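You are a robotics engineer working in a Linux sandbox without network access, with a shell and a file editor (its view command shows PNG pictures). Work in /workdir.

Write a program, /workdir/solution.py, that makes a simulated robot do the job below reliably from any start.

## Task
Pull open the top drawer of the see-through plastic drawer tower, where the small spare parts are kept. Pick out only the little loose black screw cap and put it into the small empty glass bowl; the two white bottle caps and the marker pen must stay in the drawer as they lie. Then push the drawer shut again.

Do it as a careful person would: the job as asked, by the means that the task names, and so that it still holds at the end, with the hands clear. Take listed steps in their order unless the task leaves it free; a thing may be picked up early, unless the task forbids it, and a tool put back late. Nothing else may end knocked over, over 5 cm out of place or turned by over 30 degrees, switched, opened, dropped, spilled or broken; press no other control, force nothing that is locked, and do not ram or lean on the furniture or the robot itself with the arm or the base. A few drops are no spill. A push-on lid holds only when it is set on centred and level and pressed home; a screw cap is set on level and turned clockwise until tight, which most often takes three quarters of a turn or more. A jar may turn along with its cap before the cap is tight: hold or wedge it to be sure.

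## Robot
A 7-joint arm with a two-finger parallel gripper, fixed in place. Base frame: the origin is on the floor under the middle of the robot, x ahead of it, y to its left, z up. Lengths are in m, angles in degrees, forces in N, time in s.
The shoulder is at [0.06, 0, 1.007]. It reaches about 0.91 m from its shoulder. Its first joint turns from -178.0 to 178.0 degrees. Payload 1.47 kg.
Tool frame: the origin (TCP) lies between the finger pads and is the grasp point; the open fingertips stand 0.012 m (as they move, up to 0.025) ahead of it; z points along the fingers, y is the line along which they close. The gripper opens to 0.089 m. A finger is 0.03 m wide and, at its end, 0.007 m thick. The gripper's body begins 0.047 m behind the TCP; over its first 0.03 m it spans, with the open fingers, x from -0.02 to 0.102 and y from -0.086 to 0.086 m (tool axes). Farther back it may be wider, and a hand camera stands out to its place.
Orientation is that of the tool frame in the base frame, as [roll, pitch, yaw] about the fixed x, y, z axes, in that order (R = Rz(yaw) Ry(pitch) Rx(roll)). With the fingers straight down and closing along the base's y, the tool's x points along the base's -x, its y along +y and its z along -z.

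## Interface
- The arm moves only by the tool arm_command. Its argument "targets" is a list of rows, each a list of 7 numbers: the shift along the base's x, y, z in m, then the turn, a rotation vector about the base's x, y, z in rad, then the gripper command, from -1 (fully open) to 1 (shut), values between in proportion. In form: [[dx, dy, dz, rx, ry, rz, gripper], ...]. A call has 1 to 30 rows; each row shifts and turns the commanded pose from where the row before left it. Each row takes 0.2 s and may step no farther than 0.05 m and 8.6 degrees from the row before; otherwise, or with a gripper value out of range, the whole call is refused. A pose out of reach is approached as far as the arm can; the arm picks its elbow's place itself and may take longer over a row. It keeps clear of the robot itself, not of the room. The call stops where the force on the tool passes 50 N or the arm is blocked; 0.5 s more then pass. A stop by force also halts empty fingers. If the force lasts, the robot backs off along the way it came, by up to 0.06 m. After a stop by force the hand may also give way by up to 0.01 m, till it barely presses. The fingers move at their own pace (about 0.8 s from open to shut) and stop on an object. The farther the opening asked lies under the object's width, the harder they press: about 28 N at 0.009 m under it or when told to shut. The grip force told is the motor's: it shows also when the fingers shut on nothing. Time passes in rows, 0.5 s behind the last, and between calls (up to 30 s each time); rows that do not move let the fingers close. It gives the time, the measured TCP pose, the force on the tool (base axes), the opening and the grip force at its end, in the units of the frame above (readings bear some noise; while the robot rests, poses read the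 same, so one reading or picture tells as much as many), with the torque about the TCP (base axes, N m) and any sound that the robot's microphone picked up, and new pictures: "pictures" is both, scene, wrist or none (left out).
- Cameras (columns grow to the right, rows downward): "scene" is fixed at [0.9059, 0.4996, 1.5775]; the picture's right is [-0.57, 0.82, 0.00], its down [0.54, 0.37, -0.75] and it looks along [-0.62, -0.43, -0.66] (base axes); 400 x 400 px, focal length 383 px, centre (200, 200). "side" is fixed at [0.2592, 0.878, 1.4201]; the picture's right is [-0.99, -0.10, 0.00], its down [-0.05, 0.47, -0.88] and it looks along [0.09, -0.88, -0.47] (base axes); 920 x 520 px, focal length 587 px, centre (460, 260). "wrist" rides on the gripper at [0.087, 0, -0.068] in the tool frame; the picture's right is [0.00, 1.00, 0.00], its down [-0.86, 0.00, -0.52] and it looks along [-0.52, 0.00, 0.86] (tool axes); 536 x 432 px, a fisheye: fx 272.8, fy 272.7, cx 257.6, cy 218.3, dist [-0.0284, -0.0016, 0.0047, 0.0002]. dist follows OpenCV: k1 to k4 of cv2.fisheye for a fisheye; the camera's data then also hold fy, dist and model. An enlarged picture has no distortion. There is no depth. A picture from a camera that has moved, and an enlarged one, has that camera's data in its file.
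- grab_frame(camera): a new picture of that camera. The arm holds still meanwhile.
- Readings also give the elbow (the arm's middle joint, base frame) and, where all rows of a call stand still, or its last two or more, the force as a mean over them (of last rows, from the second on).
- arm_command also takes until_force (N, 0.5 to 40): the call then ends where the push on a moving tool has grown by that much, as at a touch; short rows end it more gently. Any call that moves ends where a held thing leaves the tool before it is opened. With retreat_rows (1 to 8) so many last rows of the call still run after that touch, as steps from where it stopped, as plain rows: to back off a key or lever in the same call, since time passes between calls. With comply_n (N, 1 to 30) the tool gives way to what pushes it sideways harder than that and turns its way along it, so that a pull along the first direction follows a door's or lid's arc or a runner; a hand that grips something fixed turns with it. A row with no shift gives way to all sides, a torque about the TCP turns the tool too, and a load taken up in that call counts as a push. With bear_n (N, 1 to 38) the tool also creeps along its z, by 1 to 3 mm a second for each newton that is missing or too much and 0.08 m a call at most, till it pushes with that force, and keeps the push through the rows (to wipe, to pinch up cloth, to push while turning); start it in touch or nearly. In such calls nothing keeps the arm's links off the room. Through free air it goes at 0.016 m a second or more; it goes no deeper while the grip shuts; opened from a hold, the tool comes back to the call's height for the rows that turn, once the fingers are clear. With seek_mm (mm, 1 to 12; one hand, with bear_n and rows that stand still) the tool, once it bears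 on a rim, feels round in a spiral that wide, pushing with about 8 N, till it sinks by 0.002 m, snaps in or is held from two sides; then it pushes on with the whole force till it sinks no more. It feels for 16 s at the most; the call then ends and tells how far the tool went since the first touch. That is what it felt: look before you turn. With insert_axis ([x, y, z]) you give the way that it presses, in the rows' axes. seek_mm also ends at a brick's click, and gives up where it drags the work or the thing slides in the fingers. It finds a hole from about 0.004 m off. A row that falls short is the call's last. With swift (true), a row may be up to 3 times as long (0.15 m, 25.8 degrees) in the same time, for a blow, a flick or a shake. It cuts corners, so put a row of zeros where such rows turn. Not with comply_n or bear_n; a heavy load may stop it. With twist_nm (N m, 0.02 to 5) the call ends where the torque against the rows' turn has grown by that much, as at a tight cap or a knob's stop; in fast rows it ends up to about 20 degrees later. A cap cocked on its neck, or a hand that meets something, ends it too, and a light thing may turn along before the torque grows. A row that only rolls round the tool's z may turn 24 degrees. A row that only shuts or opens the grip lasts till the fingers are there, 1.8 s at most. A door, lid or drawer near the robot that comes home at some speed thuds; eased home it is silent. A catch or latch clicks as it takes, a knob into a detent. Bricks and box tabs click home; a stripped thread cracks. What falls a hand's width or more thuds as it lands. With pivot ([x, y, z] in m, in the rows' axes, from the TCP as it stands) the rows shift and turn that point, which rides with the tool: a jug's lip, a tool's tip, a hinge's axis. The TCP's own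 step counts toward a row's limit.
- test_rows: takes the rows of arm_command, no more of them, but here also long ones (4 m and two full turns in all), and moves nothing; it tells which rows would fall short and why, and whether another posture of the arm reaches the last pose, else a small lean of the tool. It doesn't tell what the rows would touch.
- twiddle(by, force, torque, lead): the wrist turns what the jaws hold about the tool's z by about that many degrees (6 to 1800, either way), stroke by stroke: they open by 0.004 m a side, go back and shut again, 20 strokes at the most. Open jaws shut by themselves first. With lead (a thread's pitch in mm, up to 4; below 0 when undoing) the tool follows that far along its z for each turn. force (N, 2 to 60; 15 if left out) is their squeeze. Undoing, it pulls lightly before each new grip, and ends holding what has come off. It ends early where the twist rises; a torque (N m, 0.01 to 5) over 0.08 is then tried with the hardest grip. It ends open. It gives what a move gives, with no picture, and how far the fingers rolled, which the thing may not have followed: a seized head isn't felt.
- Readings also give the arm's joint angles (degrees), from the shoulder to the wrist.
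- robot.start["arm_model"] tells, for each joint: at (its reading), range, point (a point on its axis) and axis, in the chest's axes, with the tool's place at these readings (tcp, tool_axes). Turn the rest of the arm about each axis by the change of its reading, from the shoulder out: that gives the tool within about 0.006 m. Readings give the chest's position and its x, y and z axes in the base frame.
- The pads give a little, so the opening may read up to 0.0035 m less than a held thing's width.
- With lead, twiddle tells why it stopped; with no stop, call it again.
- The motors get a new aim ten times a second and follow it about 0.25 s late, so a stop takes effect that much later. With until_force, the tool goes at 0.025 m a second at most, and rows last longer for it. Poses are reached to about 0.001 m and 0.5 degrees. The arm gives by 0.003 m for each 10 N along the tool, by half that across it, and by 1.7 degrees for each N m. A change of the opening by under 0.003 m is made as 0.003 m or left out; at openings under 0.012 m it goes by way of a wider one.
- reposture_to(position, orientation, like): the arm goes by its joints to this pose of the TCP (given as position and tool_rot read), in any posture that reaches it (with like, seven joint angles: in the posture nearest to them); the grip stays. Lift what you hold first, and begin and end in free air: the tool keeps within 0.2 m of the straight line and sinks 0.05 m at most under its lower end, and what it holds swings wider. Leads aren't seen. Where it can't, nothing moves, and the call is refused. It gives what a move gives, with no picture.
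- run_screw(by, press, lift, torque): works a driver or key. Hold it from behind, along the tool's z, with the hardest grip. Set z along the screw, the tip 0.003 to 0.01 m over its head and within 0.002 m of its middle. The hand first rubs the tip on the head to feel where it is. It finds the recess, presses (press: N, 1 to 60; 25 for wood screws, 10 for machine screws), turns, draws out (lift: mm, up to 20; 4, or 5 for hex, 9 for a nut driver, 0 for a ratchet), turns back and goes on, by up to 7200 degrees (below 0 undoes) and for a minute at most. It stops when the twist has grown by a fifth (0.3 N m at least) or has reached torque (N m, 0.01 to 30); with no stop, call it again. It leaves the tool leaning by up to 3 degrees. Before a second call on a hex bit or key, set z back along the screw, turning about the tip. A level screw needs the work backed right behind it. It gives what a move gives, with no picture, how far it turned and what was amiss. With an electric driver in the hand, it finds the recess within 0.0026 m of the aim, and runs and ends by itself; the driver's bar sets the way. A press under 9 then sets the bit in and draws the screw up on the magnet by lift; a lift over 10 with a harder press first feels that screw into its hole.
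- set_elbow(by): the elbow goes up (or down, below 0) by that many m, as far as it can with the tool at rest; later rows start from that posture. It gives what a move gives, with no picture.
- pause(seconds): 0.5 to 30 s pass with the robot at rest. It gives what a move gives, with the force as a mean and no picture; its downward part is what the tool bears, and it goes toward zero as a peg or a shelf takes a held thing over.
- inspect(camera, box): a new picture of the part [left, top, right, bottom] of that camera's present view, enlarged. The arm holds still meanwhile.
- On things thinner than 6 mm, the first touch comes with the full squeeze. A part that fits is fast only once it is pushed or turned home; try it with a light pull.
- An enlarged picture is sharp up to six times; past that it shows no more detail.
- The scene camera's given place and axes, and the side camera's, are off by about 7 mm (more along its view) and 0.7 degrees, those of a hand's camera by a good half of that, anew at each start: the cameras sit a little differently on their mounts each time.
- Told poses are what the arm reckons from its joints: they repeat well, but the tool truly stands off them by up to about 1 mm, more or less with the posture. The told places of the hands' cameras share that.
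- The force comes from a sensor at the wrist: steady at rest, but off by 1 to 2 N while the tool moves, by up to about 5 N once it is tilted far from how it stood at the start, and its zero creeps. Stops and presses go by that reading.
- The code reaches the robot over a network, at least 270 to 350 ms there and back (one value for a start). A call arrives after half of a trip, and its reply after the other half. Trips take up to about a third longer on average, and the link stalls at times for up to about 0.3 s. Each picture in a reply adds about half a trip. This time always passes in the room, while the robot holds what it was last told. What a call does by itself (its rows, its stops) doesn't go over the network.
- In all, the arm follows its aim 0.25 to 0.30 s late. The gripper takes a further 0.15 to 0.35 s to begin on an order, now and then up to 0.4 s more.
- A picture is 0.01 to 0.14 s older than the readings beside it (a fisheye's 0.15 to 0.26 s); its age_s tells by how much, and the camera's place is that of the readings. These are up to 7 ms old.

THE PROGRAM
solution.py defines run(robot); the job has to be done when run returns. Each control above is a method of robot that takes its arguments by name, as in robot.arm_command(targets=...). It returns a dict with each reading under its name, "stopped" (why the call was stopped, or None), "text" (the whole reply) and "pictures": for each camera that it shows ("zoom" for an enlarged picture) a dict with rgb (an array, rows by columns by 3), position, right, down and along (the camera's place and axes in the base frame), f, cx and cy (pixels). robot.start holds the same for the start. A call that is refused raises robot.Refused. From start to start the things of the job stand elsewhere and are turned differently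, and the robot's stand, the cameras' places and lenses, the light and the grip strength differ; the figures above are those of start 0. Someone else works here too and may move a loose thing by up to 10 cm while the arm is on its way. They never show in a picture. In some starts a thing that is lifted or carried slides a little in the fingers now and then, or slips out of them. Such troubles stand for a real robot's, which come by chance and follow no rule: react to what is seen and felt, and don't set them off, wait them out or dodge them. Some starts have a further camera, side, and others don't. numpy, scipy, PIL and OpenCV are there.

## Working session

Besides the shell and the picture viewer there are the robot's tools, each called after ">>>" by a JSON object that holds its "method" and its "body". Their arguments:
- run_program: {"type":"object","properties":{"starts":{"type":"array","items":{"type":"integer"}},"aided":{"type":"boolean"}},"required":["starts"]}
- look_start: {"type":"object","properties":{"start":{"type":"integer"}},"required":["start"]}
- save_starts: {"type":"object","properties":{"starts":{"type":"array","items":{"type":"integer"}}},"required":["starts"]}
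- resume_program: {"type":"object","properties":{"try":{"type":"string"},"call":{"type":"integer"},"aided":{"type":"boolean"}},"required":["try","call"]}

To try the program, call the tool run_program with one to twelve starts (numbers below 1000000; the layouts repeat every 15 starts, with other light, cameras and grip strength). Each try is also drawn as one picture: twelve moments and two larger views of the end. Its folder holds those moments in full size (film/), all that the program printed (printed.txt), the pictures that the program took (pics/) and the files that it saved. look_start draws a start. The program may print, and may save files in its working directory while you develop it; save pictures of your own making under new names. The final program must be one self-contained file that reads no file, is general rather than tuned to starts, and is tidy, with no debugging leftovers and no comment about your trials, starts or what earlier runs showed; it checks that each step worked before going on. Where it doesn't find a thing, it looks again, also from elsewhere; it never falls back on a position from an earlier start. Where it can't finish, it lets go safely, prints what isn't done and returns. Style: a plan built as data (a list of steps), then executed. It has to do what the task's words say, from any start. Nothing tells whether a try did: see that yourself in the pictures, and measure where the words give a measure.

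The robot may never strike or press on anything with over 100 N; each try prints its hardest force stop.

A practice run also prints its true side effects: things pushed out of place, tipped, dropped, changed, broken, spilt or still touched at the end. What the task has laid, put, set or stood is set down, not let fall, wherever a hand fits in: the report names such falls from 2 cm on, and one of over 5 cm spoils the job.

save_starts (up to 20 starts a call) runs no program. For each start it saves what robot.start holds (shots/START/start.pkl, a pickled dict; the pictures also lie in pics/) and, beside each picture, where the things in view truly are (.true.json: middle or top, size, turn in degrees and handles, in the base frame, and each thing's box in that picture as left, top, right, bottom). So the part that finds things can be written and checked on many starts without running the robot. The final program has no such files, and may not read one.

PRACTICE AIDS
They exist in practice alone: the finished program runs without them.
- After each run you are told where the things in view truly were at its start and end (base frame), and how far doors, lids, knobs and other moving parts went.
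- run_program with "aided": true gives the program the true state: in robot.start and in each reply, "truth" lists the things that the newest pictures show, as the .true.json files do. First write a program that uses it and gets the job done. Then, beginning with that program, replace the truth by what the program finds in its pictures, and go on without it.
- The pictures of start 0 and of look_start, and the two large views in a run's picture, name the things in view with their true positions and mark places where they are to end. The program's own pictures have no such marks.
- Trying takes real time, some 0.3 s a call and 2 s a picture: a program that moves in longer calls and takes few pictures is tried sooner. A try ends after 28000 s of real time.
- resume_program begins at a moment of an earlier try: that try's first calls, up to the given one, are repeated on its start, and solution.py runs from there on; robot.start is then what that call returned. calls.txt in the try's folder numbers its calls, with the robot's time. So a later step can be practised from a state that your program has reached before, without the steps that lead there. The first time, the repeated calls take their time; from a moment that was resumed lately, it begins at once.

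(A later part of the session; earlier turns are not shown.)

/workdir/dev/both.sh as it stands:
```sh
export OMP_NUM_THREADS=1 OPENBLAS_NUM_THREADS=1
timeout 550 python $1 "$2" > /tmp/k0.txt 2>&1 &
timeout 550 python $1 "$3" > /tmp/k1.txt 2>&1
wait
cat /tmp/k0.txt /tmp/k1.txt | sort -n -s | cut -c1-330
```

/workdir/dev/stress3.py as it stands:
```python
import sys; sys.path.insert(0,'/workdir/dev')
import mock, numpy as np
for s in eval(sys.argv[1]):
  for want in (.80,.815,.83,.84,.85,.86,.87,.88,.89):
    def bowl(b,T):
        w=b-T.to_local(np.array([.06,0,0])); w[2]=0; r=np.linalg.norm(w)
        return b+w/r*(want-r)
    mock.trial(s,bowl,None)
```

>>> {"method": "run_program", "body": {"starts": [117,118,119,120,121,122,123,124,125,126,127,128], "aided": false}}

```text
start 117: the program ran to its end; ended at 159 s after 69 calls; force stops 0; side effects: none; picture: runs/024_start117/film.png
truly, at the start (base frame, m): top drawer tower drawer middle [0.216, 0.491, 0.729], slid to 0.0 (shut 0.0, open 0.304); small glass bowl middle [0.09, 0.498, 0.92], turned -87.0 degrees
truly, at the end (base frame, m): top drawer tower drawer middle [0.216, 0.491, 0.729], slid to -0.0 (shut 0.0, open 0.304); vial cap middle [0.091, 0.498, 0.891], turned 13.0 degrees; small glass bowl middle [0.09, 0.498, 0.92], turned -87.0 degrees
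truly, parts that move: top drawer tower drawer slides from 0 (shut) to 304 (open) mm: 0 at the start, 0 to 304.2 on the way, -0 at the end; red dye lid turns from 0 (shut) to 165 (open) degrees: -0 at the start, -0 to -0 on the way, -0 at the end; yellow dye lid turns from 0 (shut) to 165 (open) degrees: -0 at the start, -0 to -0 on the way, -0 at the end; second drawer tower drawer slides from 0 (shut) to 304 (open) mm: 0 at the start, 0 to 0 on the way, 0 at the end
Done: the cap lies in the bowl and the drawer is shut.

start 118: the program ran to its end; ended at 170 s after 71 calls; force stops 0; side effects: none; picture: runs/024_start118/film.png
truly, at the start (base frame, m): top drawer tower drawer middle [0.55, 0.545, 0.729], slid to 0.0 (shut 0.0, open 0.304); small glass bowl middle [0.448, 0.623, 0.92], turned -71.0 degrees
truly, at the end (base frame, m): top drawer tower drawer middle [0.55, 0.545, 0.729], slid to -0.0 (shut 0.0, open 0.304); vial cap middle [0.461, 0.622, 0.891], turned -35.0 degrees; small glass bowl middle [0.448, 0.623, 0.92], turned -71.0 degrees
truly, parts that move: top drawer tower drawer slides from 0 (shut) to 304 (open) mm: 0 at the start, 0 to 304.2 on the way, -0 at the end; second drawer tower drawer slides from 0 (shut) to 304 (open) mm: 0 at the start, 0 to 0 on the way, 0 at the end; red dye lid turns from 0 (shut) to 165 (open) degrees: -0 at the start, -0 to -0 on the way, -0 at the end; yellow dye lid turns from 0 (shut) to 165 (open) degrees: -0 at the start, -0 to -0 on the way, -0 at the end
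Done: the cap lies in the bowl and the drawer is shut.

start 119: the program ran to its end; ended at 163 s after 70 calls; force stops 0; side effects: none; picture: runs/024_start119/film.png
truly, at the start (base frame, m): top drawer tower drawer middle [0.703, -0.138, 0.729], slid to 0.0 (shut 0.0, open 0.304); small glass bowl middle [0.699, -0.211, 0.92], turned 82.0 degrees
truly, at the end (base frame, m): top drawer tower drawer middle [0.703, -0.138, 0.729], slid to -0.0 (shut 0.0, open 0.304); vial cap middle [0.698, -0.217, 0.891], turned 144.0 degrees; small glass bowl middle [0.7, -0.212, 0.92], turned 82.0 degrees
truly, parts that move: top drawer tower drawer slides from 0 (shut) to 304 (open) mm: 0 at the start, 0 to 304.2 on the way, -0 at the end; red dye lid turns from 0 (shut) to 165 (open) degrees: -0 at the start, -0 to -0 on the way, -0 at the end; yellow dye lid turns from 0 (shut) to 165 (open) degrees: -0 at the start, -0 to -0 on the way, -0 at the end; second drawer tower drawer slides from 0 (shut) to 304 (open) mm: 0 at the start, 0 to 0 on the way, 0 at the end
Done: the cap lies in the bowl and the drawer is shut.

start 120: the program ran to its end; ended at 152 s after 75 calls; force stops 0; side effects: none; picture: runs/024_start120/film.png
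truly, at the start (base frame, m): top drawer tower drawer middle [0.633, 0.004, 0.729], slid to 0.0 (shut 0.0, open 0.304); vial cap middle [0.608, 0.028, 0.672], turned 135.0 degrees; small glass bowl middle [0.609, 0.036, 0.92], turned -110.0 degrees
truly, at the end (base frame, m): top drawer tower drawer middle [0.633, 0.004, 0.729], slid to -0.0 (shut 0.0, open 0.304); vial cap middle [0.609, 0.034, 0.891], turned 93.0 degrees; small glass bowl middle [0.609, 0.036, 0.92], turned -110.0 degrees
truly, parts that move: top drawer tower drawer slides from 0 (shut) to 304 (open) mm: 0 at the start, 0 to 304.2 on the way, -0 at the end; red dye lid turns from 0 (shut) to 165 (open) degrees: -0 at the start, -0 to -0 on the way, -0 at the end; yellow dye lid turns from 0 (shut) to 165 (open) degrees: -0 at the start, -0 to -0 on the way, -0 at the end; second drawer tower drawer slides from 0 (shut) to 304 (open) mm: 0 at the start, 0 to 0 on the way, 0 at the end
Done: the cap lies in the bowl and the drawer is shut.

start 121: the program ran to its end; ended at 151 s after 70 calls; force stops 0; side effects: none; picture: runs/024_start121/film.png
truly, at the start (base frame, m): top drawer tower drawer middle [0.595, 0.4, 0.729], slid to 0.0 (shut 0.0, open 0.304); small glass bowl middle [0.616, 0.465, 0.92], turned -57.0 degrees
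truly, at the end (base frame, m): top drawer tower drawer middle [0.595, 0.4, 0.729], slid to -0.0 (shut 0.0, open 0.304); vial cap middle [0.618, 0.466, 0.891], turned 65.0 degrees; small glass bowl middle [0.616, 0.465, 0.92], turned -57.0 degrees
truly, parts that move: top drawer tower drawer slides from 0 (shut) to 304 (open) mm: 0 at the start, 0 to 304.2 on the way, -0 at the end; red dye lid turns from 0 (shut) to 165 (open) degrees: -0 at the start, -0 to -0 on the way, -0 at the end; yellow dye lid turns from 0 (shut) to 165 (open) degrees: -0 at the start, -0 to -0 on the way, -0 at the end; second drawer tower drawer slides from 0 (shut) to 304 (open) mm: 0 at the start, 0 to 0 on the way, 0 at the end
Done: the cap lies in the bowl and the drawer is shut.

start 122: the program ran to its end; ended at 145 s after 68 calls; force stops 0; side effects: none; picture: runs/024_start122/film.png
truly, at the start (base frame, m): top drawer tower drawer middle [0.595, 0.4, 0.729], slid to 0.0 (shut 0.0, open 0.304); small glass bowl middle [0.557, 0.279, 0.92], turned -89.0 degrees
truly, at the end (base frame, m): top drawer tower drawer middle [0.595, 0.4, 0.729], slid to -0.0 (shut 0.0, open 0.304); vial cap middle [0.559, 0.28, 0.891], turned 149.0 degrees; small glass bowl middle [0.557, 0.279, 0.92], turned -89.0 degrees
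truly, parts that move: top drawer tower drawer slides from 0 (shut) to 304 (open) mm: 0 at the start, 0 to 304.2 on the way, -0 at the end; red dye lid turns from 0 (shut) to 165 (open) degrees: -0 at the start, -0 to -0 on the way, -0 at the end; second drawer tower drawer slides from 0 (shut) to 304 (open) mm: 0 at the start, 0 to 0 on the way, 0 at the end; yellow dye lid turns from 0 (shut) to 165 (open) degrees: -0 at the start, -0 to -0 on the way, -0 at the end
Done: the cap lies in the bowl and the drawer is shut.

start 123: the program ran to its end; ended at 154 s after 70 calls; force stops 0; side effects: none; picture: runs/024_start123/film.png
truly, at the start (base frame, m): top drawer tower drawer middle [0.595, 0.4, 0.729], slid to 0.0 (shut 0.0, open 0.304); vial cap middle [0.599, 0.449, 0.672], turned 180.0 degrees; small glass bowl middle [0.557, 0.312, 0.92], turned 69.0 degrees
truly, at the end (base frame, m): top drawer tower drawer middle [0.595, 0.4, 0.729], slid to -0.0 (shut 0.0, open 0.304); vial cap middle [0.559, 0.314, 0.891], turned 152.0 degrees; small glass bowl middle [0.557, 0.312, 0.92], turned 69.0 degrees
truly, parts that move: top drawer tower drawer slides from 0 (shut) to 304 (open) mm: 0 at the start, 0 to 304.2 on the way, -0 at the end; red dye lid turns from 0 (shut) to 165 (open) degrees: -0 at the start, -0 to -0 on the way, -0 at the end; yellow dye lid turns from 0 (shut) to 165 (open) degrees: -0 at the start, -0 to -0 on the way, -0 at the end; second drawer tower drawer slides from 0 (shut) to 304 (open) mm: 0 at the start, 0 to 0 on the way, 0 at the end
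Done: the cap lies in the bowl and the drawer is shut.

start 124: the program ran to its end; ended at 150 s after 71 calls; force stops 0; side effects: none; picture: runs/024_start124/film.png
truly, at the start (base frame, m): top drawer tower drawer middle [0.703, -0.138, 0.729], slid to 0.0 (shut 0.0, open 0.304); small glass bowl middle [0.782, -0.115, 0.92], turned 177.0 degrees
truly, at the end (base frame, m): top drawer tower drawer middle [0.703, -0.138, 0.729], slid to -0.0 (shut 0.0, open 0.304); vial cap middle [0.781, -0.112, 0.891], turned 99.0 degrees; small glass bowl middle [0.782, -0.115, 0.92], turned 177.0 degrees
truly, parts that move: top drawer tower drawer slides from 0 (shut) to 304 (open) mm: 0 at the start, 0 to 304.2 on the way, -0 at the end; second drawer tower drawer slides from 0 (shut) to 304 (open) mm: 0 at the start, 0 to 0 on the way, 0 at the end; red dye lid turns from 0 (shut) to 165 (open) degrees: -0 at the start, -0 to -0 on the way, -0 at the end; yellow dye lid turns from 0 (shut) to 165 (open) degrees: -0 at the start, -0 to -0 on the way, -0 at the end
Done: the cap lies in the bowl and the drawer is shut.

start 125: the program ran to its end; ended at 154 s after 69 calls; force stops 0; side effects: none; picture: runs/024_start125/film.png
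truly, at the start (base frame, m): top drawer tower drawer middle [0.145, -0.774, 0.729], slid to 0.0 (shut 0.0, open 0.304); small glass bowl middle [0.222, -0.738, 0.92], turned -98.0 degrees
truly, at the end (base frame, m): top drawer tower drawer middle [0.145, -0.774, 0.729], slid to -0.0 (shut 0.0, open 0.304); vial cap middle [0.222, -0.74, 0.891], turned 44.0 degrees; small glass bowl middle [0.222, -0.739, 0.92], turned -98.0 degrees
truly, parts that move: top drawer tower drawer slides from 0 (shut) to 304 (open) mm: 0 at the start, 0 to 304.2 on the way, -0 at the end; red dye lid turns from 0 (shut) to 165 (open) degrees: -0 at the start, -0 to -0 on the way, -0 at the end; second drawer tower drawer slides from 0 (shut) to 304 (open) mm: 0 at the start, 0 to 0 on the way, 0 at the end; yellow dye lid turns from 0 (shut) to 165 (open) degrees: -0 at the start, -0 to -0 on the way, -0 at the end
Done: the cap lies in the bowl and the drawer is shut.

start 126: the program ran to its end; ended at 144 s after 67 calls; force stops 0; side effects: none; picture: runs/024_start126/film.png
truly, at the start (base frame, m): top drawer tower drawer middle [0.633, 0.216, 0.729], slid to 0.0 (shut 0.0, open 0.304); small glass bowl middle [0.54, 0.224, 0.92], turned -120.0 degrees
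truly, at the end (base frame, m): top drawer tower drawer middle [0.633, 0.216, 0.729], slid to -0.0 (shut 0.0, open 0.304); vial cap middle [0.54, 0.226, 0.891], turned 100.0 degrees; small glass bowl middle [0.54, 0.224, 0.92], turned -120.0 degrees
truly, parts that move: top drawer tower drawer slides from 0 (shut) to 304 (open) mm: 0 at the start, 0 to 304.2 on the way, -0 at the end; red dye lid turns from 0 (shut) to 165 (open) degrees: -0 at the start, -0 to -0 on the way, -0 at the end; yellow dye lid turns from 0 (shut) to 165 (open) degrees: -0 at the start, -0 to -0 on the way, -0 at the end; second drawer tower drawer slides from 0 (shut) to 304 (open) mm: 0 at the start, 0 to 0 on the way, 0 at the end
Done: the cap lies in the bowl and the drawer is shut.

start 127: the program ran to its end; ended at 151 s after 71 calls; force stops 0; side effects: none; picture: runs/024_start127/film.png
truly, at the start (base frame, m): top drawer tower drawer middle [0.739, -0.102, 0.729], slid to 0.0 (shut 0.0, open 0.304); small glass bowl middle [0.765, 0.028, 0.92], turned 117.0 degrees
truly, at the end (base frame, m): top drawer tower drawer middle [0.739, -0.102, 0.729], slid to -0.0 (shut 0.0, open 0.304); vial cap middle [0.765, 0.026, 0.891], turned 28.0 degrees; small glass bowl middle [0.765, 0.028, 0.92], turned 118.0 degrees
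truly, parts that move: top drawer tower drawer slides from 0 (shut) to 304 (open) mm: 0 at the start, 0 to 304.2 on the way, -0 at the end; red dye lid turns from 0 (shut) to 165 (open) degrees: -0 at the start, -0 to -0 on the way, -0 at the end; yellow dye lid turns from 0 (shut) to 165 (open) degrees: -0 at the start, -0 to -0 on the way, -0 at the end; second drawer tower drawer slides from 0 (shut) to 304 (open) mm: 0 at the start, 0 to 0 on the way, 0 at the end
Done: the cap lies in the bowl and the drawer is shut.

start 128: the program ran to its end; ended at 160 s after 73 calls; force stops 0; side effects: none; picture: runs/024_start128/film.png
truly, at the start (base frame, m): top drawer tower drawer middle [0.4, -0.595, 0.729], slid to 0.0 (shut 0.0, open 0.304); small glass bowl middle [0.479, -0.644, 0.92], turned 139.0 degrees
truly, at the end (base frame, m): top drawer tower drawer middle [0.4, -0.595, 0.729], slid to -0.0 (shut 0.0, open 0.304); vial cap middle [0.484, -0.649, 0.891], turned -57.0 degrees; small glass bowl middle [0.479, -0.644, 0.92], turned 139.0 degrees
truly, parts that move: top drawer tower drawer slides from 0 (shut) to 304 (open) mm: 0 at the start, 0 to 304.2 on the way, -0 at the end; second drawer tower drawer slides from 0 (shut) to 304 (open) mm: 0 at the start, 0 to 0 on the way, 0 at the end; red dye lid turns from 0 (shut) to 165 (open) degrees: -0 at the start, -0 to -0 on the way, -0 at the end; yellow dye lid turns from 0 (shut) to 165 (open) degrees: -0 at the start, -0 to -0 on the way, -0 at the end
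Done: the cap lies in the bowl and the drawer is shut.
```

>>> {"method": "run_program", "body": {"starts": [129,130,131,132,133,134,135,136,137,138,139,140], "aided": false}}

```text
start 129: the program ran to its end; ended at 152 s after 72 calls; force stops 0; side effects: none; picture: runs/025_start129/film.png
truly, at the start (base frame, m): top drawer tower drawer middle [0.633, -0.138, 0.729], slid to 0.0 (shut 0.0, open 0.304); small glass bowl middle [0.692, -0.054, 0.92], turned 22.0 degrees
truly, at the end (base frame, m): top drawer tower drawer middle [0.633, -0.138, 0.729], slid to -0.0 (shut 0.0, open 0.304); vial cap middle [0.693, -0.055, 0.891], turned 115.0 degrees; small glass bowl middle [0.692, -0.054, 0.92], turned 22.0 degrees
truly, parts that move: top drawer tower drawer slides from 0 (shut) to 304 (open) mm: 0 at the start, 0 to 302.8 on the way, -0 at the end; red dye lid turns from 0 (shut) to 165 (open) degrees: -0 at the start, -0 to -0 on the way, -0 at the end; second drawer tower drawer slides from 0 (shut) to 304 (open) mm: 0 at the start, 0 to 0 on the way, 0 at the end; yellow dye lid turns from 0 (shut) to 165 (open) degrees: -0 at the start, -0 to -0 on the way, -0 at the end
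Done: the cap lies in the bowl and the drawer is shut.

start 130: the program ran to its end; ended at 153 s after 70 calls; force stops 0; side effects: none; picture: runs/025_start130/film.png
truly, at the start (base frame, m): top drawer tower drawer middle [0.739, -0.173, 0.729], slid to 0.0 (shut 0.0, open 0.304); small glass bowl middle [0.767, -0.032, 0.92], turned 67.0 degrees
truly, at the end (base frame, m): top drawer tower drawer middle [0.739, -0.173, 0.729], slid to -0.0 (shut 0.0, open 0.304); vial cap middle [0.764, -0.03, 0.891], turned 13.0 degrees; small glass bowl middle [0.767, -0.032, 0.92], turned 67.0 degrees
truly, parts that move: top drawer tower drawer slides from 0 (shut) to 304 (open) mm: 0 at the start, 0 to 304.2 on the way, -0 at the end; red dye lid turns from 0 (shut) to 165 (open) degrees: -0 at the start, -0 to -0 on the way, -0 at the end; second drawer tower drawer slides from 0 (shut) to 304 (open) mm: 0 at the start, 0 to 0 on the way, 0 at the end; yellow dye lid turns from 0 (shut) to 165 (open) degrees: -0 at the start, -0 to -0 on the way, -0 at the end
Done: the cap lies in the bowl and the drawer is shut.

start 131: the program ran to its end; ended at 155 s after 71 calls; force stops 0; side effects: none; picture: runs/025_start131/film.png
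truly, at the start (base frame, m): top drawer tower drawer middle [0.703, -0.138, 0.729], slid to 0.0 (shut 0.0, open 0.304); small glass bowl middle [0.659, -0.212, 0.92], turned 109.0 degrees
truly, at the end (base frame, m): top drawer tower drawer middle [0.703, -0.138, 0.729], slid to -0.0 (shut 0.0, open 0.304); vial cap middle [0.659, -0.208, 0.891], turned 87.0 degrees; small glass bowl middle [0.659, -0.212, 0.92], turned 110.0 degrees
truly, parts that move: top drawer tower drawer slides from 0 (shut) to 304 (open) mm: 0 at the start, 0 to 304.2 on the way, -0 at the end; red dye lid turns from 0 (shut) to 165 (open) degrees: -0 at the start, -0 to -0 on the way, -0 at the end; second drawer tower drawer slides from 0 (shut) to 304 (open) mm: 0 at the start, 0 to 0 on the way, 0 at the end; yellow dye lid turns from 0 (shut) to 165 (open) degrees: -0 at the start, -0 to -0 on the way, -0 at the end
Done: the cap lies in the bowl and the drawer is shut.

start 132: the program ran to its end; ended at 151 s after 69 calls; force stops 0; side effects: none; picture: runs/025_start132/film.png
truly, at the start (base frame, m): top drawer tower drawer middle [0.216, 0.491, 0.729], slid to 0.0 (shut 0.0, open 0.304); small glass bowl middle [0.09, 0.498, 0.92], turned -87.0 degrees
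truly, at the end (base frame, m): top drawer tower drawer middle [0.216, 0.491, 0.729], slid to -0.0 (shut 0.0, open 0.304); vial cap middle [0.09, 0.497, 0.891], turned 18.0 degrees; small glass bowl middle [0.09, 0.498, 0.92], turned -87.0 degrees
truly, parts that move: top drawer tower drawer slides from 0 (shut) to 304 (open) mm: 0 at the start, 0 to 304.2 on the way, -0 at the end; red dye lid turns from 0 (shut) to 165 (open) degrees: -0 at the start, -0 to -0 on the way, -0 at the end; second drawer tower drawer slides from 0 (shut) to 304 (open) mm: 0 at the start, 0 to 0 on the way, 0 at the end; yellow dye lid turns from 0 (shut) to 165 (open) degrees: -0 at the start, -0 to -0 on the way, -0 at the end
Done: the cap lies in the bowl and the drawer is shut.

start 133: the program ran to its end; ended at 162 s after 70 calls; force stops 0; side effects: none; picture: runs/025_start133/film.png
truly, at the start (base frame, m): top drawer tower drawer middle [0.55, 0.545, 0.729], slid to 0.0 (shut 0.0, open 0.304); small glass bowl middle [0.448, 0.623, 0.92], turned -71.0 degrees
truly, at the end (base frame, m): top drawer tower drawer middle [0.55, 0.545, 0.729], slid to -0.0 (shut 0.0, open 0.304); vial cap middle [0.449, 0.621, 0.891], turned -77.0 degrees; small glass bowl middle [0.448, 0.623, 0.92], turned -71.0 degrees
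truly, parts that move: top drawer tower drawer slides from 0 (shut) to 304 (open) mm: 0 at the start, 0 to 304.2 on the way, -0 at the end; second drawer tower drawer slides from 0 (shut) to 304 (open) mm: 0 at the start, 0 to 0 on the way, 0 at the end; red dye lid turns from 0 (shut) to 165 (open) degrees: -0 at the start, -0 to -0 on the way, -0 at the end; yellow dye lid turns from 0 (shut) to 165 (open) degrees: -0 at the start, -0 to -0 on the way, -0 at the end
Done: the cap lies in the bowl and the drawer is shut.

start 134: the program ran to its end; ended at 152 s after 71 calls; force stops 0; side effects: none; picture: runs/025_start134/film.png
truly, at the start (base frame, m): top drawer tower drawer middle [0.703, -0.138, 0.729], slid to 0.0 (shut 0.0, open 0.304); vial cap middle [0.758, -0.089, 0.672], turned 135.0 degrees; small glass bowl middle [0.699, -0.211, 0.92], turned 82.0 degrees
truly, at the end (base frame, m): top drawer tower drawer middle [0.703, -0.138, 0.729], slid to -0.0 (shut 0.0, open 0.304); vial cap middle [0.701, -0.215, 0.891], turned 133.0 degrees; small glass bowl middle [0.699, -0.212, 0.92], turned 82.0 degrees
truly, parts that move: top drawer tower drawer slides from 0 (shut) to 304 (open) mm: 0 at the start, 0 to 304.2 on the way, -0 at the end; red dye lid turns from 0 (shut) to 165 (open) degrees: -0 at the start, -0 to -0 on the way, -0 at the end; yellow dye lid turns from 0 (shut) to 165 (open) degrees: -0 at the start, -0 to -0 on the way, -0 at the end; second drawer tower drawer slides from 0 (shut) to 304 (open) mm: 0 at the start, 0 to 0 on the way, 0 at the end
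Done: the cap lies in the bowl and the drawer is shut.

start 135: the program ran to its end; ended at 143 s after 68 calls; force stops 0; side effects: none; picture: runs/025_start135/film.png
truly, at the start (base frame, m): top drawer tower drawer middle [0.633, 0.004, 0.729], slid to 0.0 (shut 0.0, open 0.304); vial cap middle [0.608, 0.028, 0.672], turned 135.0 degrees; small glass bowl middle [0.609, 0.036, 0.92], turned -110.0 degrees
truly, at the end (base frame, m): top drawer tower drawer middle [0.633, 0.004, 0.729], slid to -0.0 (shut 0.0, open 0.304); vial cap middle [0.61, 0.036, 0.891], turned 93.0 degrees; small glass bowl middle [0.609, 0.036, 0.92], turned -110.0 degrees
truly, parts that move: top drawer tower drawer slides from 0 (shut) to 304 (open) mm: 0 at the start, 0 to 304.2 on the way, -0 at the end; red dye lid turns from 0 (shut) to 165 (open) degrees: -0 at the start, -0 to -0 on the way, -0 at the end; yellow dye lid turns from 0 (shut) to 165 (open) degrees: -0 at the start, -0 to -0 on the way, -0 at the end; second drawer tower drawer slides from 0 (shut) to 304 (open) mm: 0 at the start, 0 to 0 on the way, 0 at the end
Done: the cap lies in the bowl and the drawer is shut.

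start 136: the program ran to its end; ended at 154 s after 70 calls; force stops 0; side effects: none; picture: runs/025_start136/film.png
truly, at the start (base frame, m): top drawer tower drawer middle [0.595, 0.4, 0.729], slid to 0.0 (shut 0.0, open 0.304); small glass bowl middle [0.616, 0.465, 0.92], turned -57.0 degrees
truly, at the end (base frame, m): top drawer tower drawer middle [0.595, 0.4, 0.729], slid to -0.0 (shut 0.0, open 0.304); vial cap middle [0.618, 0.466, 0.891], turned 14.0 degrees; small glass bowl middle [0.616, 0.465, 0.92], turned -57.0 degrees
truly, parts that move: top drawer tower drawer slides from 0 (shut) to 304 (open) mm: 0 at the start, 0 to 304.2 on the way, -0 at the end; red dye lid turns from 0 (shut) to 165 (open) degrees: -0 at the start, -0 to -0 on the way, -0 at the end; yellow dye lid turns from 0 (shut) to 165 (open) degrees: -0 at the start, -0 to -0 on the way, -0 at the end; second drawer tower drawer slides from 0 (shut) to 304 (open) mm: 0 at the start, 0 to 0 on the way, 0 at the end
Done: the cap lies in the bowl and the drawer is shut.

start 137: the program ran to its end; ended at 149 s after 68 calls; force stops 0; side effects: none; picture: runs/025_start137/film.png
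truly, at the start (base frame, m): top drawer tower drawer middle [0.595, 0.4, 0.729], slid to 0.0 (shut 0.0, open 0.304); small glass bowl middle [0.557, 0.279, 0.92], turned -89.0 degrees
truly, at the end (base frame, m): top drawer tower drawer middle [0.595, 0.4, 0.729], slid to -0.0 (shut 0.0, open 0.304); vial cap middle [0.56, 0.281, 0.891], turned 149.0 degrees; small glass bowl middle [0.557, 0.279, 0.92], turned -89.0 degrees
truly, parts that move: top drawer tower drawer slides from 0 (shut) to 304 (open) mm: 0 at the start, 0 to 304.2 on the way, -0 at the end; red dye lid turns from 0 (shut) to 165 (open) degrees: -0 at the start, -0 to -0 on the way, -0 at the end; yellow dye lid turns from 0 (shut) to 165 (open) degrees: -0 at the start, -0 to -0 on the way, -0 at the end; second drawer tower drawer slides from 0 (shut) to 304 (open) mm: 0 at the start, 0 to 0 on the way, 0 at the end
Done: the cap lies in the bowl and the drawer is shut.

start 138: the program ran to its end; ended at 152 s after 70 calls; force stops 0; side effects: none; picture: runs/025_start138/film.png
truly, at the start (base frame, m): top drawer tower drawer middle [0.595, 0.4, 0.729], slid to 0.0 (shut 0.0, open 0.304); small glass bowl middle [0.557, 0.312, 0.92], turned 69.0 degrees
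truly, at the end (base frame, m): top drawer tower drawer middle [0.595, 0.4, 0.729], slid to -0.0 (shut 0.0, open 0.304); vial cap middle [0.558, 0.313, 0.891], turned 151.0 degrees; small glass bowl middle [0.557, 0.312, 0.92], turned 69.0 degrees
truly, parts that move: top drawer tower drawer slides from 0 (shut) to 304 (open) mm: 0 at the start, 0 to 304.2 on the way, -0 at the end; red dye lid turns from 0 (shut) to 165 (open) degrees: -0 at the start, -0 to -0 on the way, -0 at the end; second drawer tower drawer slides from 0 (shut) to 304 (open) mm: 0 at the start, 0 to 0 on the way, 0 at the end; yellow dye lid turns from 0 (shut) to 165 (open) degrees: -0 at the start, -0 to -0 on the way, -0 at the end
Done: the cap lies in the bowl and the drawer is shut.

start 139: the program ran to its end; ended at 150 s after 70 calls; force stops 0; side effects: none; picture: runs/025_start139/film.png
truly, at the start (base frame, m): top drawer tower drawer middle [0.703, -0.138, 0.729], slid to 0.0 (shut 0.0, open 0.304); small glass bowl middle [0.782, -0.115, 0.92], turned 177.0 degrees
truly, at the end (base frame, m): top drawer tower drawer middle [0.703, -0.138, 0.729], slid to -0.0 (shut 0.0, open 0.304); vial cap middle [0.783, -0.116, 0.891], turned 99.0 degrees; small glass bowl middle [0.782, -0.115, 0.92], turned 177.0 degrees
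truly, parts that move: top drawer tower drawer slides from 0 (shut) to 304 (open) mm: 0 at the start, 0 to 304.2 on the way, -0 at the end; yellow dye lid turns from 0 (shut) to 165 (open) degrees: -0 at the start, -0 to -0 on the way, -0 at the end; second drawer tower drawer slides from 0 (shut) to 304 (open) mm: 0 at the start, 0 to 0 on the way, 0 at the end; red dye lid turns from 0 (shut) to 165 (open) degrees: -0 at the start, -0 to -0 on the way, -0 at the end
Done: the cap lies in the bowl and the drawer is shut.

start 140: the program ran to its end; ended at 151 s after 66 calls; force stops 0; side effects: none; picture: runs/025_start140/film.png
truly, at the start (base frame, m): top drawer tower drawer middle [0.145, -0.774, 0.729], slid to 0.0 (shut 0.0, open 0.304); small glass bowl middle [0.222, -0.738, 0.92], turned -98.0 degrees
truly, at the end (base frame, m): top drawer tower drawer middle [0.145, -0.774, 0.729], slid to -0.0 (shut 0.0, open 0.304); vial cap middle [0.222, -0.74, 0.891], turned 27.0 degrees; small glass bowl middle [0.222, -0.738, 0.92], turned -98.0 degrees
truly, parts that move: top drawer tower drawer slides from 0 (shut) to 304 (open) mm: 0 at the start, 0 to 304.2 on the way, -0 at the end; second drawer tower drawer slides from 0 (shut) to 304 (open) mm: 0 at the start, 0 to 0 on the way, 0 at the end; red dye lid turns from 0 (shut) to 165 (open) degrees: -0 at the start, -0 to -0 on the way, -0 at the end; yellow dye lid turns from 0 (shut) to 165 (open) degrees: -0 at the start, -0 to -0 on the way, -0 at the end
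Done: the cap lies in the bowl and the drawer is shut.
```

View /workdir/runs/024_start118/film.png

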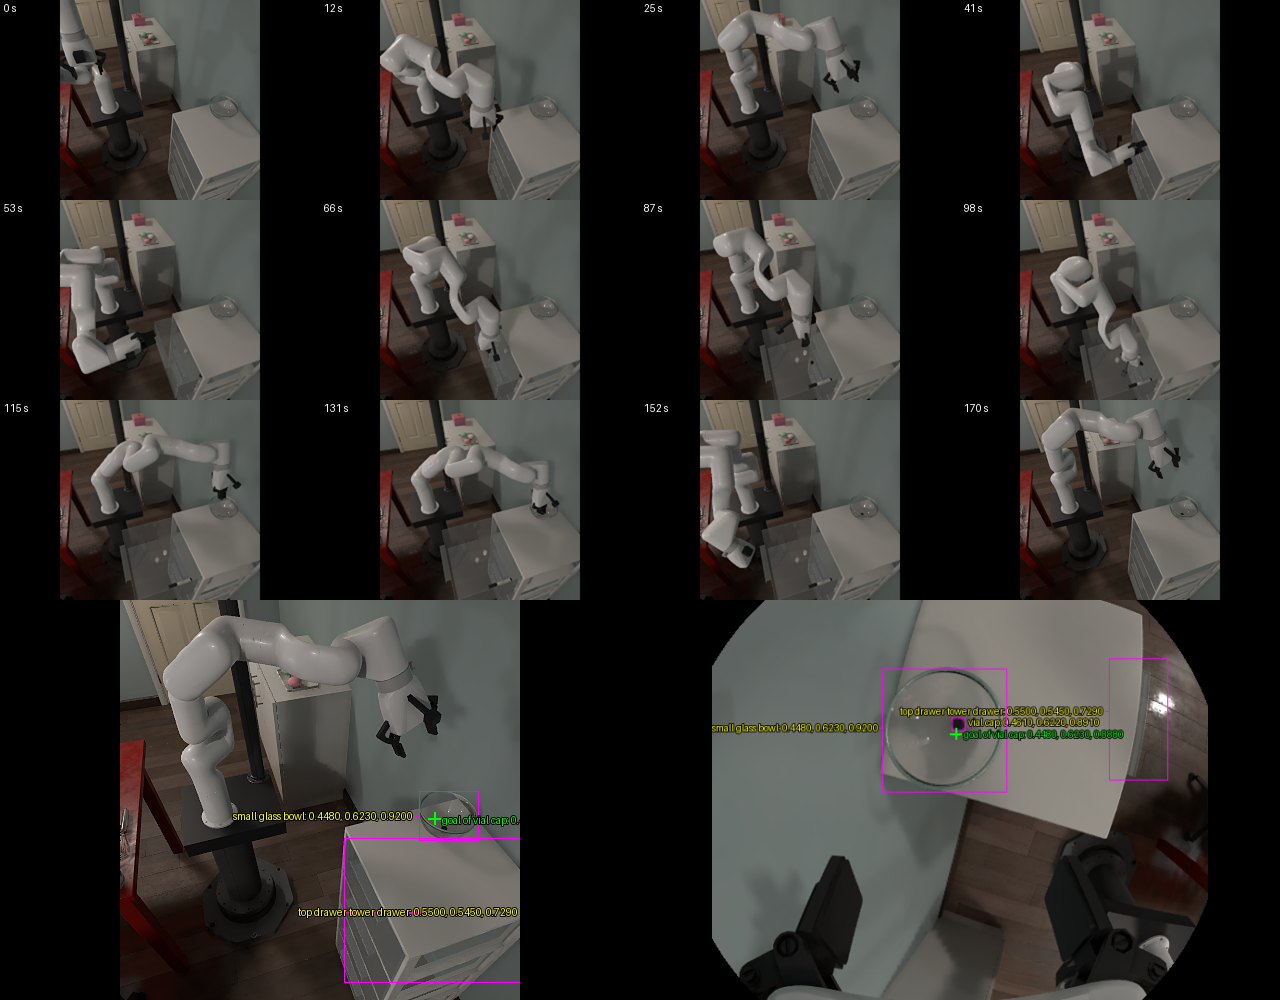

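```bash
cd /workdir; sed 's/for want in (.80,.815,.83,.84,.85,.86,.87,.88,.89)/for want in (.87,.93)/' dev/stress3.py > dev/stress4.py; bash dev/both.sh dev/stress4.py "[5]" "[8]" | cut -c1-330; md5sum solution.py
```

```text
5 ok  7s rows 304 [ 0.029 -0.125] r=0.87 [ 0.268 -0.   ] g90 u g10 r45 
5 BAD 51s rows 310 [-0.003 -0.176] r=0.93 [ 0.268 -0.   ] g90 u g10 r10 ['Could not set the cap down in the bowl: the arm has no clear way there.', 'Not done: set the cap down in the bowl; see that the cap lies in the bowl; push the drawer shut; stand clear with the cap in the bowl.']
8 ok  7s rows 355 [-0.124 -0.134] r=0.87 [0.278 0.   ] u u g90 u u u u g10 r45 
8 BAD 48s rows 312 [-0.175 -0.167] r=0.93 [0.278 0.   ] u u g90 u u u u g10 r0 ['Could not set the cap down in the bowl: the arm has no clear way there.', 'Not done: set the cap down in the bowl; see that the cap lies in the bowl; push the drawer shut; stand clear with the cap in the bowl.']
6cfdd208f73af45feef561a1dff434af  solution.py
```

>>> {"method": "run_program", "body": {"starts": [141,142,143,144,145,146,147,148,149,150,151,152], "aided": false}}

```text
start 141: the program ran to its end; ended at 167 s after 77 calls; force stops 0; side effects: none; picture: runs/026_start141/film.png
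truly, at the start (base frame, m): top drawer tower drawer middle [0.633, 0.216, 0.729], slid to 0.0 (shut 0.0, open 0.304); small glass bowl middle [0.54, 0.224, 0.92], turned -120.0 degrees
truly, at the end (base frame, m): top drawer tower drawer middle [0.633, 0.216, 0.729], slid to -0.0 (shut 0.0, open 0.304); vial cap middle [0.584, 0.167, 0.891], turned 107.0 degrees; small glass bowl middle [0.583, 0.164, 0.92], turned -120.0 degrees
truly, parts that move: top drawer tower drawer slides from 0 (shut) to 304 (open) mm: 0 at the start, 0 to 304.2 on the way, -0 at the end; red dye lid turns from 0 (shut) to 165 (open) degrees: -0 at the start, -0 to -0 on the way, -0 at the end; second drawer tower drawer slides from 0 (shut) to 304 (open) mm: 0 at the start, 0 to 0 on the way, 0 at the end; yellow dye lid turns from 0 (shut) to 165 (open) degrees: -0 at the start, -0 to -0 on the way, -0 at the end
Done: the cap lies in the bowl and the drawer is shut.

start 142: the program ran to its end; ended at 153 s after 70 calls; force stops 0; side effects: none; picture: runs/026_start142/film.png
truly, at the start (base frame, m): top drawer tower drawer middle [0.739, -0.102, 0.729], slid to 0.0 (shut 0.0, open 0.304); vial cap middle [0.776, -0.071, 0.672], turned 135.0 degrees; small glass bowl middle [0.765, 0.028, 0.92], turned 117.0 degrees
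truly, at the end (base frame, m): top drawer tower drawer middle [0.739, -0.102, 0.729], slid to -0.0 (shut 0.0, open 0.304); vial cap middle [0.767, 0.026, 0.891], turned 3.0 degrees; small glass bowl middle [0.765, 0.028, 0.92], turned 117.0 degrees
truly, parts that move: top drawer tower drawer slides from 0 (shut) to 304 (open) mm: 0 at the start, 0 to 304.2 on the way, -0 at the end; red dye lid turns from 0 (shut) to 165 (open) degrees: -0 at the start, -0 to -0 on the way, -0 at the end; yellow dye lid turns from 0 (shut) to 165 (open) degrees: -0 at the start, -0 to -0 on the way, -0 at the end; second drawer tower drawer slides from 0 (shut) to 304 (open) mm: 0 at the start, 0 to 0 on the way, 0 at the end
Done: the cap lies in the bowl and the drawer is shut.

start 143: the program ran to its end; ended at 157 s after 73 calls; force stops 0; side effects: none; picture: runs/026_start143/film.png
truly, at the start (base frame, m): top drawer tower drawer middle [0.4, -0.595, 0.729], slid to 0.0 (shut 0.0, open 0.304); small glass bowl middle [0.479, -0.644, 0.92], turned 139.0 degrees
truly, at the end (base frame, m): top drawer tower drawer middle [0.4, -0.595, 0.729], slid to -0.0 (shut 0.0, open 0.304); vial cap middle [0.486, -0.651, 0.891], turned -58.0 degrees; small glass bowl middle [0.48, -0.644, 0.92], turned 139.0 degrees
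truly, parts that move: top drawer tower drawer slides from 0 (shut) to 304 (open) mm: 0 at the start, 0 to 304.2 on the way, -0 at the end; red dye lid turns from 0 (shut) to 165 (open) degrees: -0 at the start, -0 to -0 on the way, -0 at the end; second drawer tower drawer slides from 0 (shut) to 304 (open) mm: 0 at the start, 0 to 0 on the way, 0 at the end; yellow dye lid turns from 0 (shut) to 165 (open) degrees: -0 at the start, -0 to -0 on the way, -0 at the end
Done: the cap lies in the bowl and the drawer is shut.

start 144: the program ran to its end; ended at 152 s after 68 calls; force stops 0; side effects: none; picture: runs/026_start144/film.png
truly, at the start (base frame, m): top drawer tower drawer middle [0.633, -0.138, 0.729], slid to 0.0 (shut 0.0, open 0.304); small glass bowl middle [0.692, -0.054, 0.92], turned 22.0 degrees
truly, at the end (base frame, m): top drawer tower drawer middle [0.633, -0.138, 0.729], slid to -0.0 (shut 0.0, open 0.304); vial cap middle [0.694, -0.053, 0.891], turned 115.0 degrees; small glass bowl middle [0.692, -0.054, 0.92], turned 22.0 degrees
truly, parts that move: top drawer tower drawer slides from 0 (shut) to 304 (open) mm: 0 at the start, 0 to 302.7 on the way, -0 at the end; red dye lid turns from 0 (shut) to 165 (open) degrees: -0 at the start, -0 to -0 on the way, -0 at the end; second drawer tower drawer slides from 0 (shut) to 304 (open) mm: 0 at the start, 0 to 0 on the way, 0 at the end; yellow dye lid turns from 0 (shut) to 165 (open) degrees: -0 at the start, -0 to -0 on the way, -0 at the end
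Done: the cap lies in the bowl and the drawer is shut.

start 145: the program ran to its end; ended at 151 s after 71 calls; force stops 0; side effects: none; picture: runs/026_start145/film.png
truly, at the start (base frame, m): top drawer tower drawer middle [0.739, -0.173, 0.729], slid to 0.0 (shut 0.0, open 0.304); vial cap middle [0.791, -0.127, 0.672], turned 135.0 degrees; small glass bowl middle [0.767, -0.032, 0.92], turned 67.0 degrees
truly, at the end (base frame, m): top drawer tower drawer middle [0.739, -0.173, 0.729], slid to -0.0 (shut 0.0, open 0.304); vial cap middle [0.768, -0.034, 0.891], turned 25.0 degrees; small glass bowl middle [0.767, -0.032, 0.92], turned 67.0 degrees
truly, parts that move: top drawer tower drawer slides from 0 (shut) to 304 (open) mm: 0 at the start, 0 to 304.2 on the way, -0 at the end; red dye lid turns from 0 (shut) to 165 (open) degrees: -0 at the start, -0 to -0 on the way, -0 at the end; yellow dye lid turns from 0 (shut) to 165 (open) degrees: -0 at the start, -0 to -0 on the way, -0 at the end; second drawer tower drawer slides from 0 (shut) to 304 (open) mm: 0 at the start, 0 to 0 on the way, 0 at the end
Done: the cap lies in the bowl and the drawer is shut.

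start 146: the program ran to its end; ended at 147 s after 68 calls; force stops 0; side effects: none; picture: runs/026_start146/film.png
truly, at the start (base frame, m): top drawer tower drawer middle [0.703, -0.138, 0.729], slid to 0.0 (shut 0.0, open 0.304); small glass bowl middle [0.659, -0.212, 0.92], turned 109.0 degrees
truly, at the end (base frame, m): top drawer tower drawer middle [0.703, -0.138, 0.729], slid to -0.0 (shut 0.0, open 0.304); vial cap middle [0.656, -0.21, 0.891], turned 87.0 degrees; small glass bowl middle [0.659, -0.212, 0.92], turned 110.0 degrees
truly, parts that move: top drawer tower drawer slides from 0 (shut) to 304 (open) mm: 0 at the start, 0 to 304.2 on the way, -0 at the end; red dye lid turns from 0 (shut) to 165 (open) degrees: -0 at the start, -0 to -0 on the way, -0 at the end; second drawer tower drawer slides from 0 (shut) to 304 (open) mm: 0 at the start, 0 to 0 on the way, 0 at the end; yellow dye lid turns from 0 (shut) to 165 (open) degrees: -0 at the start, -0 to -0 on the way, -0 at the end
Done: the cap lies in the bowl and the drawer is shut.

start 147: the program ran to its end; ended at 157 s after 73 calls; force stops 0; side effects: none; picture: runs/026_start147/film.png
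truly, at the start (base frame, m): top drawer tower drawer middle [0.216, 0.491, 0.729], slid to 0.0 (shut 0.0, open 0.304); small glass bowl middle [0.09, 0.498, 0.92], turned -87.0 degrees
truly, at the end (base frame, m): top drawer tower drawer middle [0.216, 0.491, 0.729], slid to -0.0 (shut 0.0, open 0.304); vial cap middle [0.093, 0.499, 0.891], turned 18.0 degrees; small glass bowl middle [0.09, 0.498, 0.92], turned -87.0 degrees
truly, parts that move: top drawer tower drawer slides from 0 (shut) to 304 (open) mm: 0 at the start, 0 to 304.2 on the way, -0 at the end; red dye lid turns from 0 (shut) to 165 (open) degrees: -0 at the start, -0 to -0 on the way, -0 at the end; second drawer tower drawer slides from 0 (shut) to 304 (open) mm: 0 at the start, 0 to 0 on the way, 0 at the end; yellow dye lid turns from 0 (shut) to 165 (open) degrees: -0 at the start, -0 to -0 on the way, -0 at the end
Done: the cap lies in the bowl and the drawer is shut.

start 148: the program ran to its end; ended at 154 s after 67 calls; force stops 0; side effects: none; picture: runs/026_start148/film.png
truly, at the start (base frame, m): top drawer tower drawer middle [0.55, 0.545, 0.729], slid to 0.0 (shut 0.0, open 0.304); small glass bowl middle [0.448, 0.623, 0.92], turned -71.0 degrees
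truly, at the end (base frame, m): top drawer tower drawer middle [0.55, 0.545, 0.729], slid to -0.0 (shut 0.0, open 0.304); vial cap middle [0.458, 0.622, 0.891], turned -34.0 degrees; small glass bowl middle [0.448, 0.623, 0.92], turned -71.0 degrees
truly, parts that move: top drawer tower drawer slides from 0 (shut) to 304 (open) mm: 0 at the start, 0 to 304.2 on the way, -0 at the end; second drawer tower drawer slides from 0 (shut) to 304 (open) mm: 0 at the start, 0 to 0 on the way, 0 at the end; red dye lid turns from 0 (shut) to 165 (open) degrees: -0 at the start, -0 to -0 on the way, -0 at the end; yellow dye lid turns from 0 (shut) to 165 (open) degrees: -0 at the start, -0 to -0 on the way, -0 at the end
Done: the cap lies in the bowl and the drawer is shut.

start 149: the program ran to its end; ended at 153 s after 71 calls; force stops 0; side effects: none; picture: runs/026_start149/film.png
truly, at the start (base frame, m): top drawer tower drawer middle [0.703, -0.138, 0.729], slid to 0.0 (shut 0.0, open 0.304); vial cap middle [0.758, -0.089, 0.672], turned 135.0 degrees; small glass bowl middle [0.699, -0.211, 0.92], turned 82.0 degrees
truly, at the end (base frame, m): top drawer tower drawer middle [0.703, -0.138, 0.729], slid to -0.0 (shut 0.0, open 0.304); vial cap middle [0.701, -0.215, 0.891], turned 142.0 degrees; small glass bowl middle [0.7, -0.212, 0.92], turned 82.0 degrees
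truly, parts that move: top drawer tower drawer slides from 0 (shut) to 304 (open) mm: 0 at the start, 0 to 304.2 on the way, -0 at the end; red dye lid turns from 0 (shut) to 165 (open) degrees: -0 at the start, -0 to -0 on the way, -0 at the end; yellow dye lid turns from 0 (shut) to 165 (open) degrees: -0 at the start, -0 to -0 on the way, -0 at the end; second drawer tower drawer slides from 0 (shut) to 304 (open) mm: 0 at the start, 0 to 0 on the way, 0 at the end
Done: the cap lies in the bowl and the drawer is shut.

start 150: the program ran to its end; ended at 148 s after 70 calls; force stops 0; side effects: none; picture: runs/026_start150/film.png
truly, at the start (base frame, m): top drawer tower drawer middle [0.633, 0.004, 0.729], slid to 0.0 (shut 0.0, open 0.304); small glass bowl middle [0.609, 0.036, 0.92], turned -110.0 degrees
truly, at the end (base frame, m): top drawer tower drawer middle [0.633, 0.004, 0.729], slid to -0.0 (shut 0.0, open 0.304); vial cap middle [0.611, 0.037, 0.891], turned 93.0 degrees; small glass bowl middle [0.609, 0.036, 0.92], turned -110.0 degrees
truly, parts that move: top drawer tower drawer slides from 0 (shut) to 304 (open) mm: 0 at the start, 0 to 304.2 on the way, -0 at the end; red dye lid turns from 0 (shut) to 165 (open) degrees: -0 at the start, -0 to -0 on the way, -0 at the end; yellow dye lid turns from 0 (shut) to 165 (open) degrees: -0 at the start, -0 to -0 on the way, -0 at the end; second drawer tower drawer slides from 0 (shut) to 304 (open) mm: 0 at the start, 0 to 0 on the way, 0 at the end
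Done: the cap lies in the bowl and the drawer is shut.

start 151: the program ran to its end; ended at 148 s after 67 calls; force stops 0; side effects: none; picture: runs/026_start151/film.png
truly, at the start (base frame, m): top drawer tower drawer middle [0.595, 0.4, 0.729], slid to 0.0 (shut 0.0, open 0.304); vial cap middle [0.546, 0.4, 0.672], turned 180.0 degrees; small glass bowl middle [0.616, 0.465, 0.92], turned -57.0 degrees
truly, at the end (base frame, m): top drawer tower drawer middle [0.595, 0.4, 0.729], slid to -0.0 (shut 0.0, open 0.304); vial cap middle [0.616, 0.465, 0.891], turned 67.0 degrees; small glass bowl middle [0.616, 0.465, 0.92], turned -57.0 degrees
truly, parts that move: top drawer tower drawer slides from 0 (shut) to 304 (open) mm: 0 at the start, 0 to 304.2 on the way, -0 at the end; red dye lid turns from 0 (shut) to 165 (open) degrees: -0 at the start, -0 to -0 on the way, -0 at the end; yellow dye lid turns from 0 (shut) to 165 (open) degrees: -0 at the start, -0 to -0 on the way, -0 at the end; second drawer tower drawer slides from 0 (shut) to 304 (open) mm: 0 at the start, 0 to 0 on the way, 0 at the end
Done: the cap lies in the bowl and the drawer is shut.

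start 152: the program ran to its end; ended at 150 s after 68 calls; force stops 0; side effects: none; picture: runs/026_start152/film.png
truly, at the start (base frame, m): top drawer tower drawer middle [0.595, 0.4, 0.729], slid to 0.0 (shut 0.0, open 0.304); small glass bowl middle [0.557, 0.279, 0.92], turned -89.0 degrees
truly, at the end (base frame, m): top drawer tower drawer middle [0.595, 0.4, 0.729], slid to -0.0 (shut 0.0, open 0.304); vial cap middle [0.561, 0.28, 0.891], turned 149.0 degrees; small glass bowl middle [0.557, 0.279, 0.92], turned -89.0 degrees
truly, parts that move: top drawer tower drawer slides from 0 (shut) to 304 (open) mm: 0 at the start, 0 to 304.2 on the way, -0 at the end; second drawer tower drawer slides from 0 (shut) to 304 (open) mm: 0 at the start, 0 to 0 on the way, 0 at the end; yellow dye lid turns from 0 (shut) to 165 (open) degrees: -0 at the start, -0 to -0 on the way, -0 at the end; red dye lid turns from 0 (shut) to 165 (open) degrees: -0 at the start, -0 to -0 on the way, -0 at the end
Done: the cap lies in the bowl and the drawer is shut.
```

View /workdir/runs/026_start141/film.png

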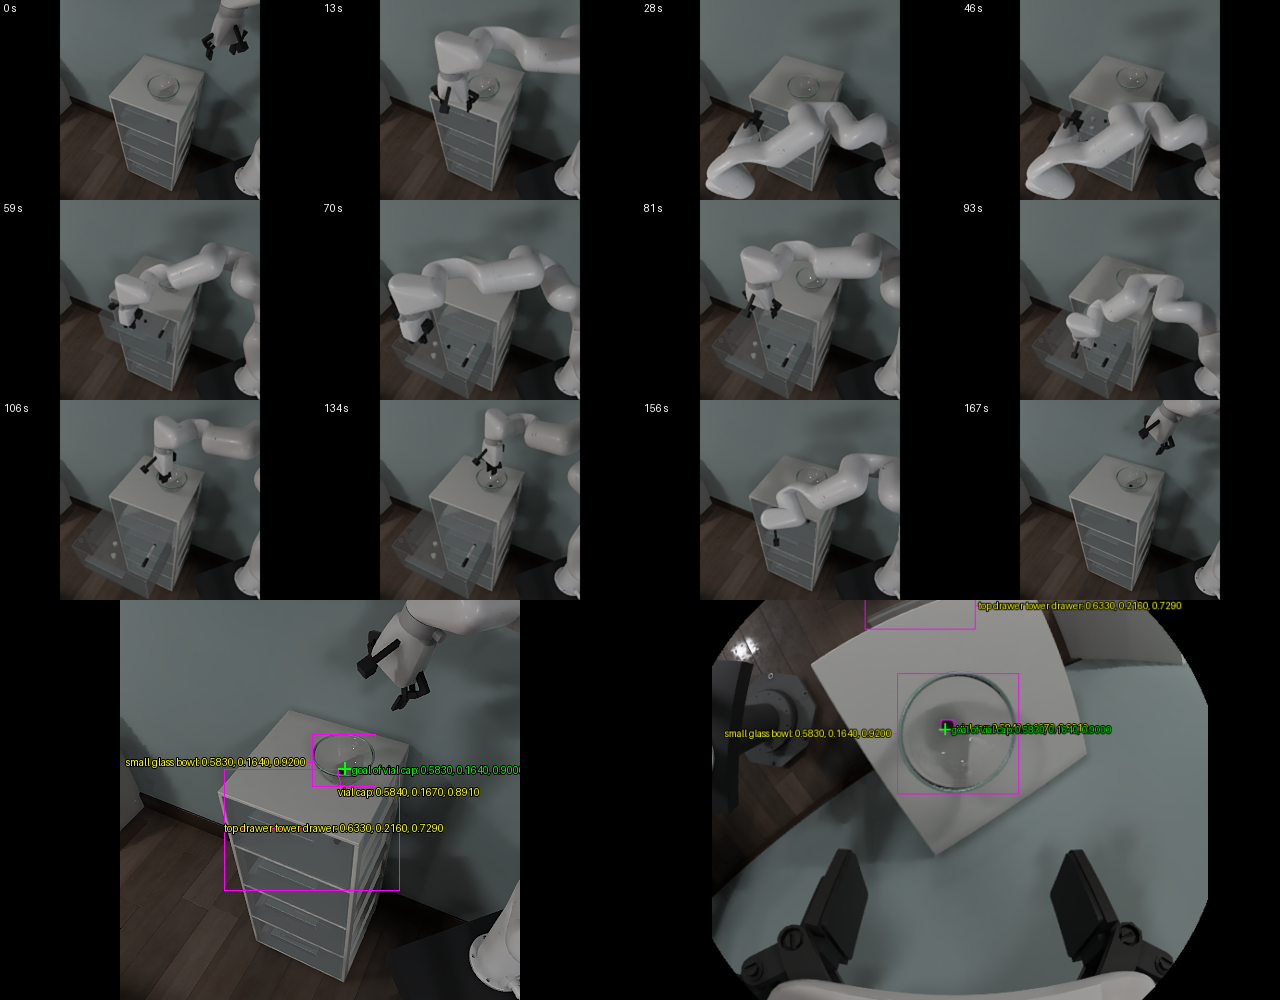

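```bash
cd /workdir; md5sum solution.py runs/026_start152/solution.py runs/024_start117/solution.py; cat runs/02[456]_start*/printed.txt | sort | uniq -c
```

```text
6cfdd208f73af45feef561a1dff434af  solution.py
6cfdd208f73af45feef561a1dff434af  runs/026_start152/solution.py
6cfdd208f73af45feef561a1dff434af  runs/024_start117/solution.py
     36 Done: the cap lies in the bowl and the drawer is shut.
```

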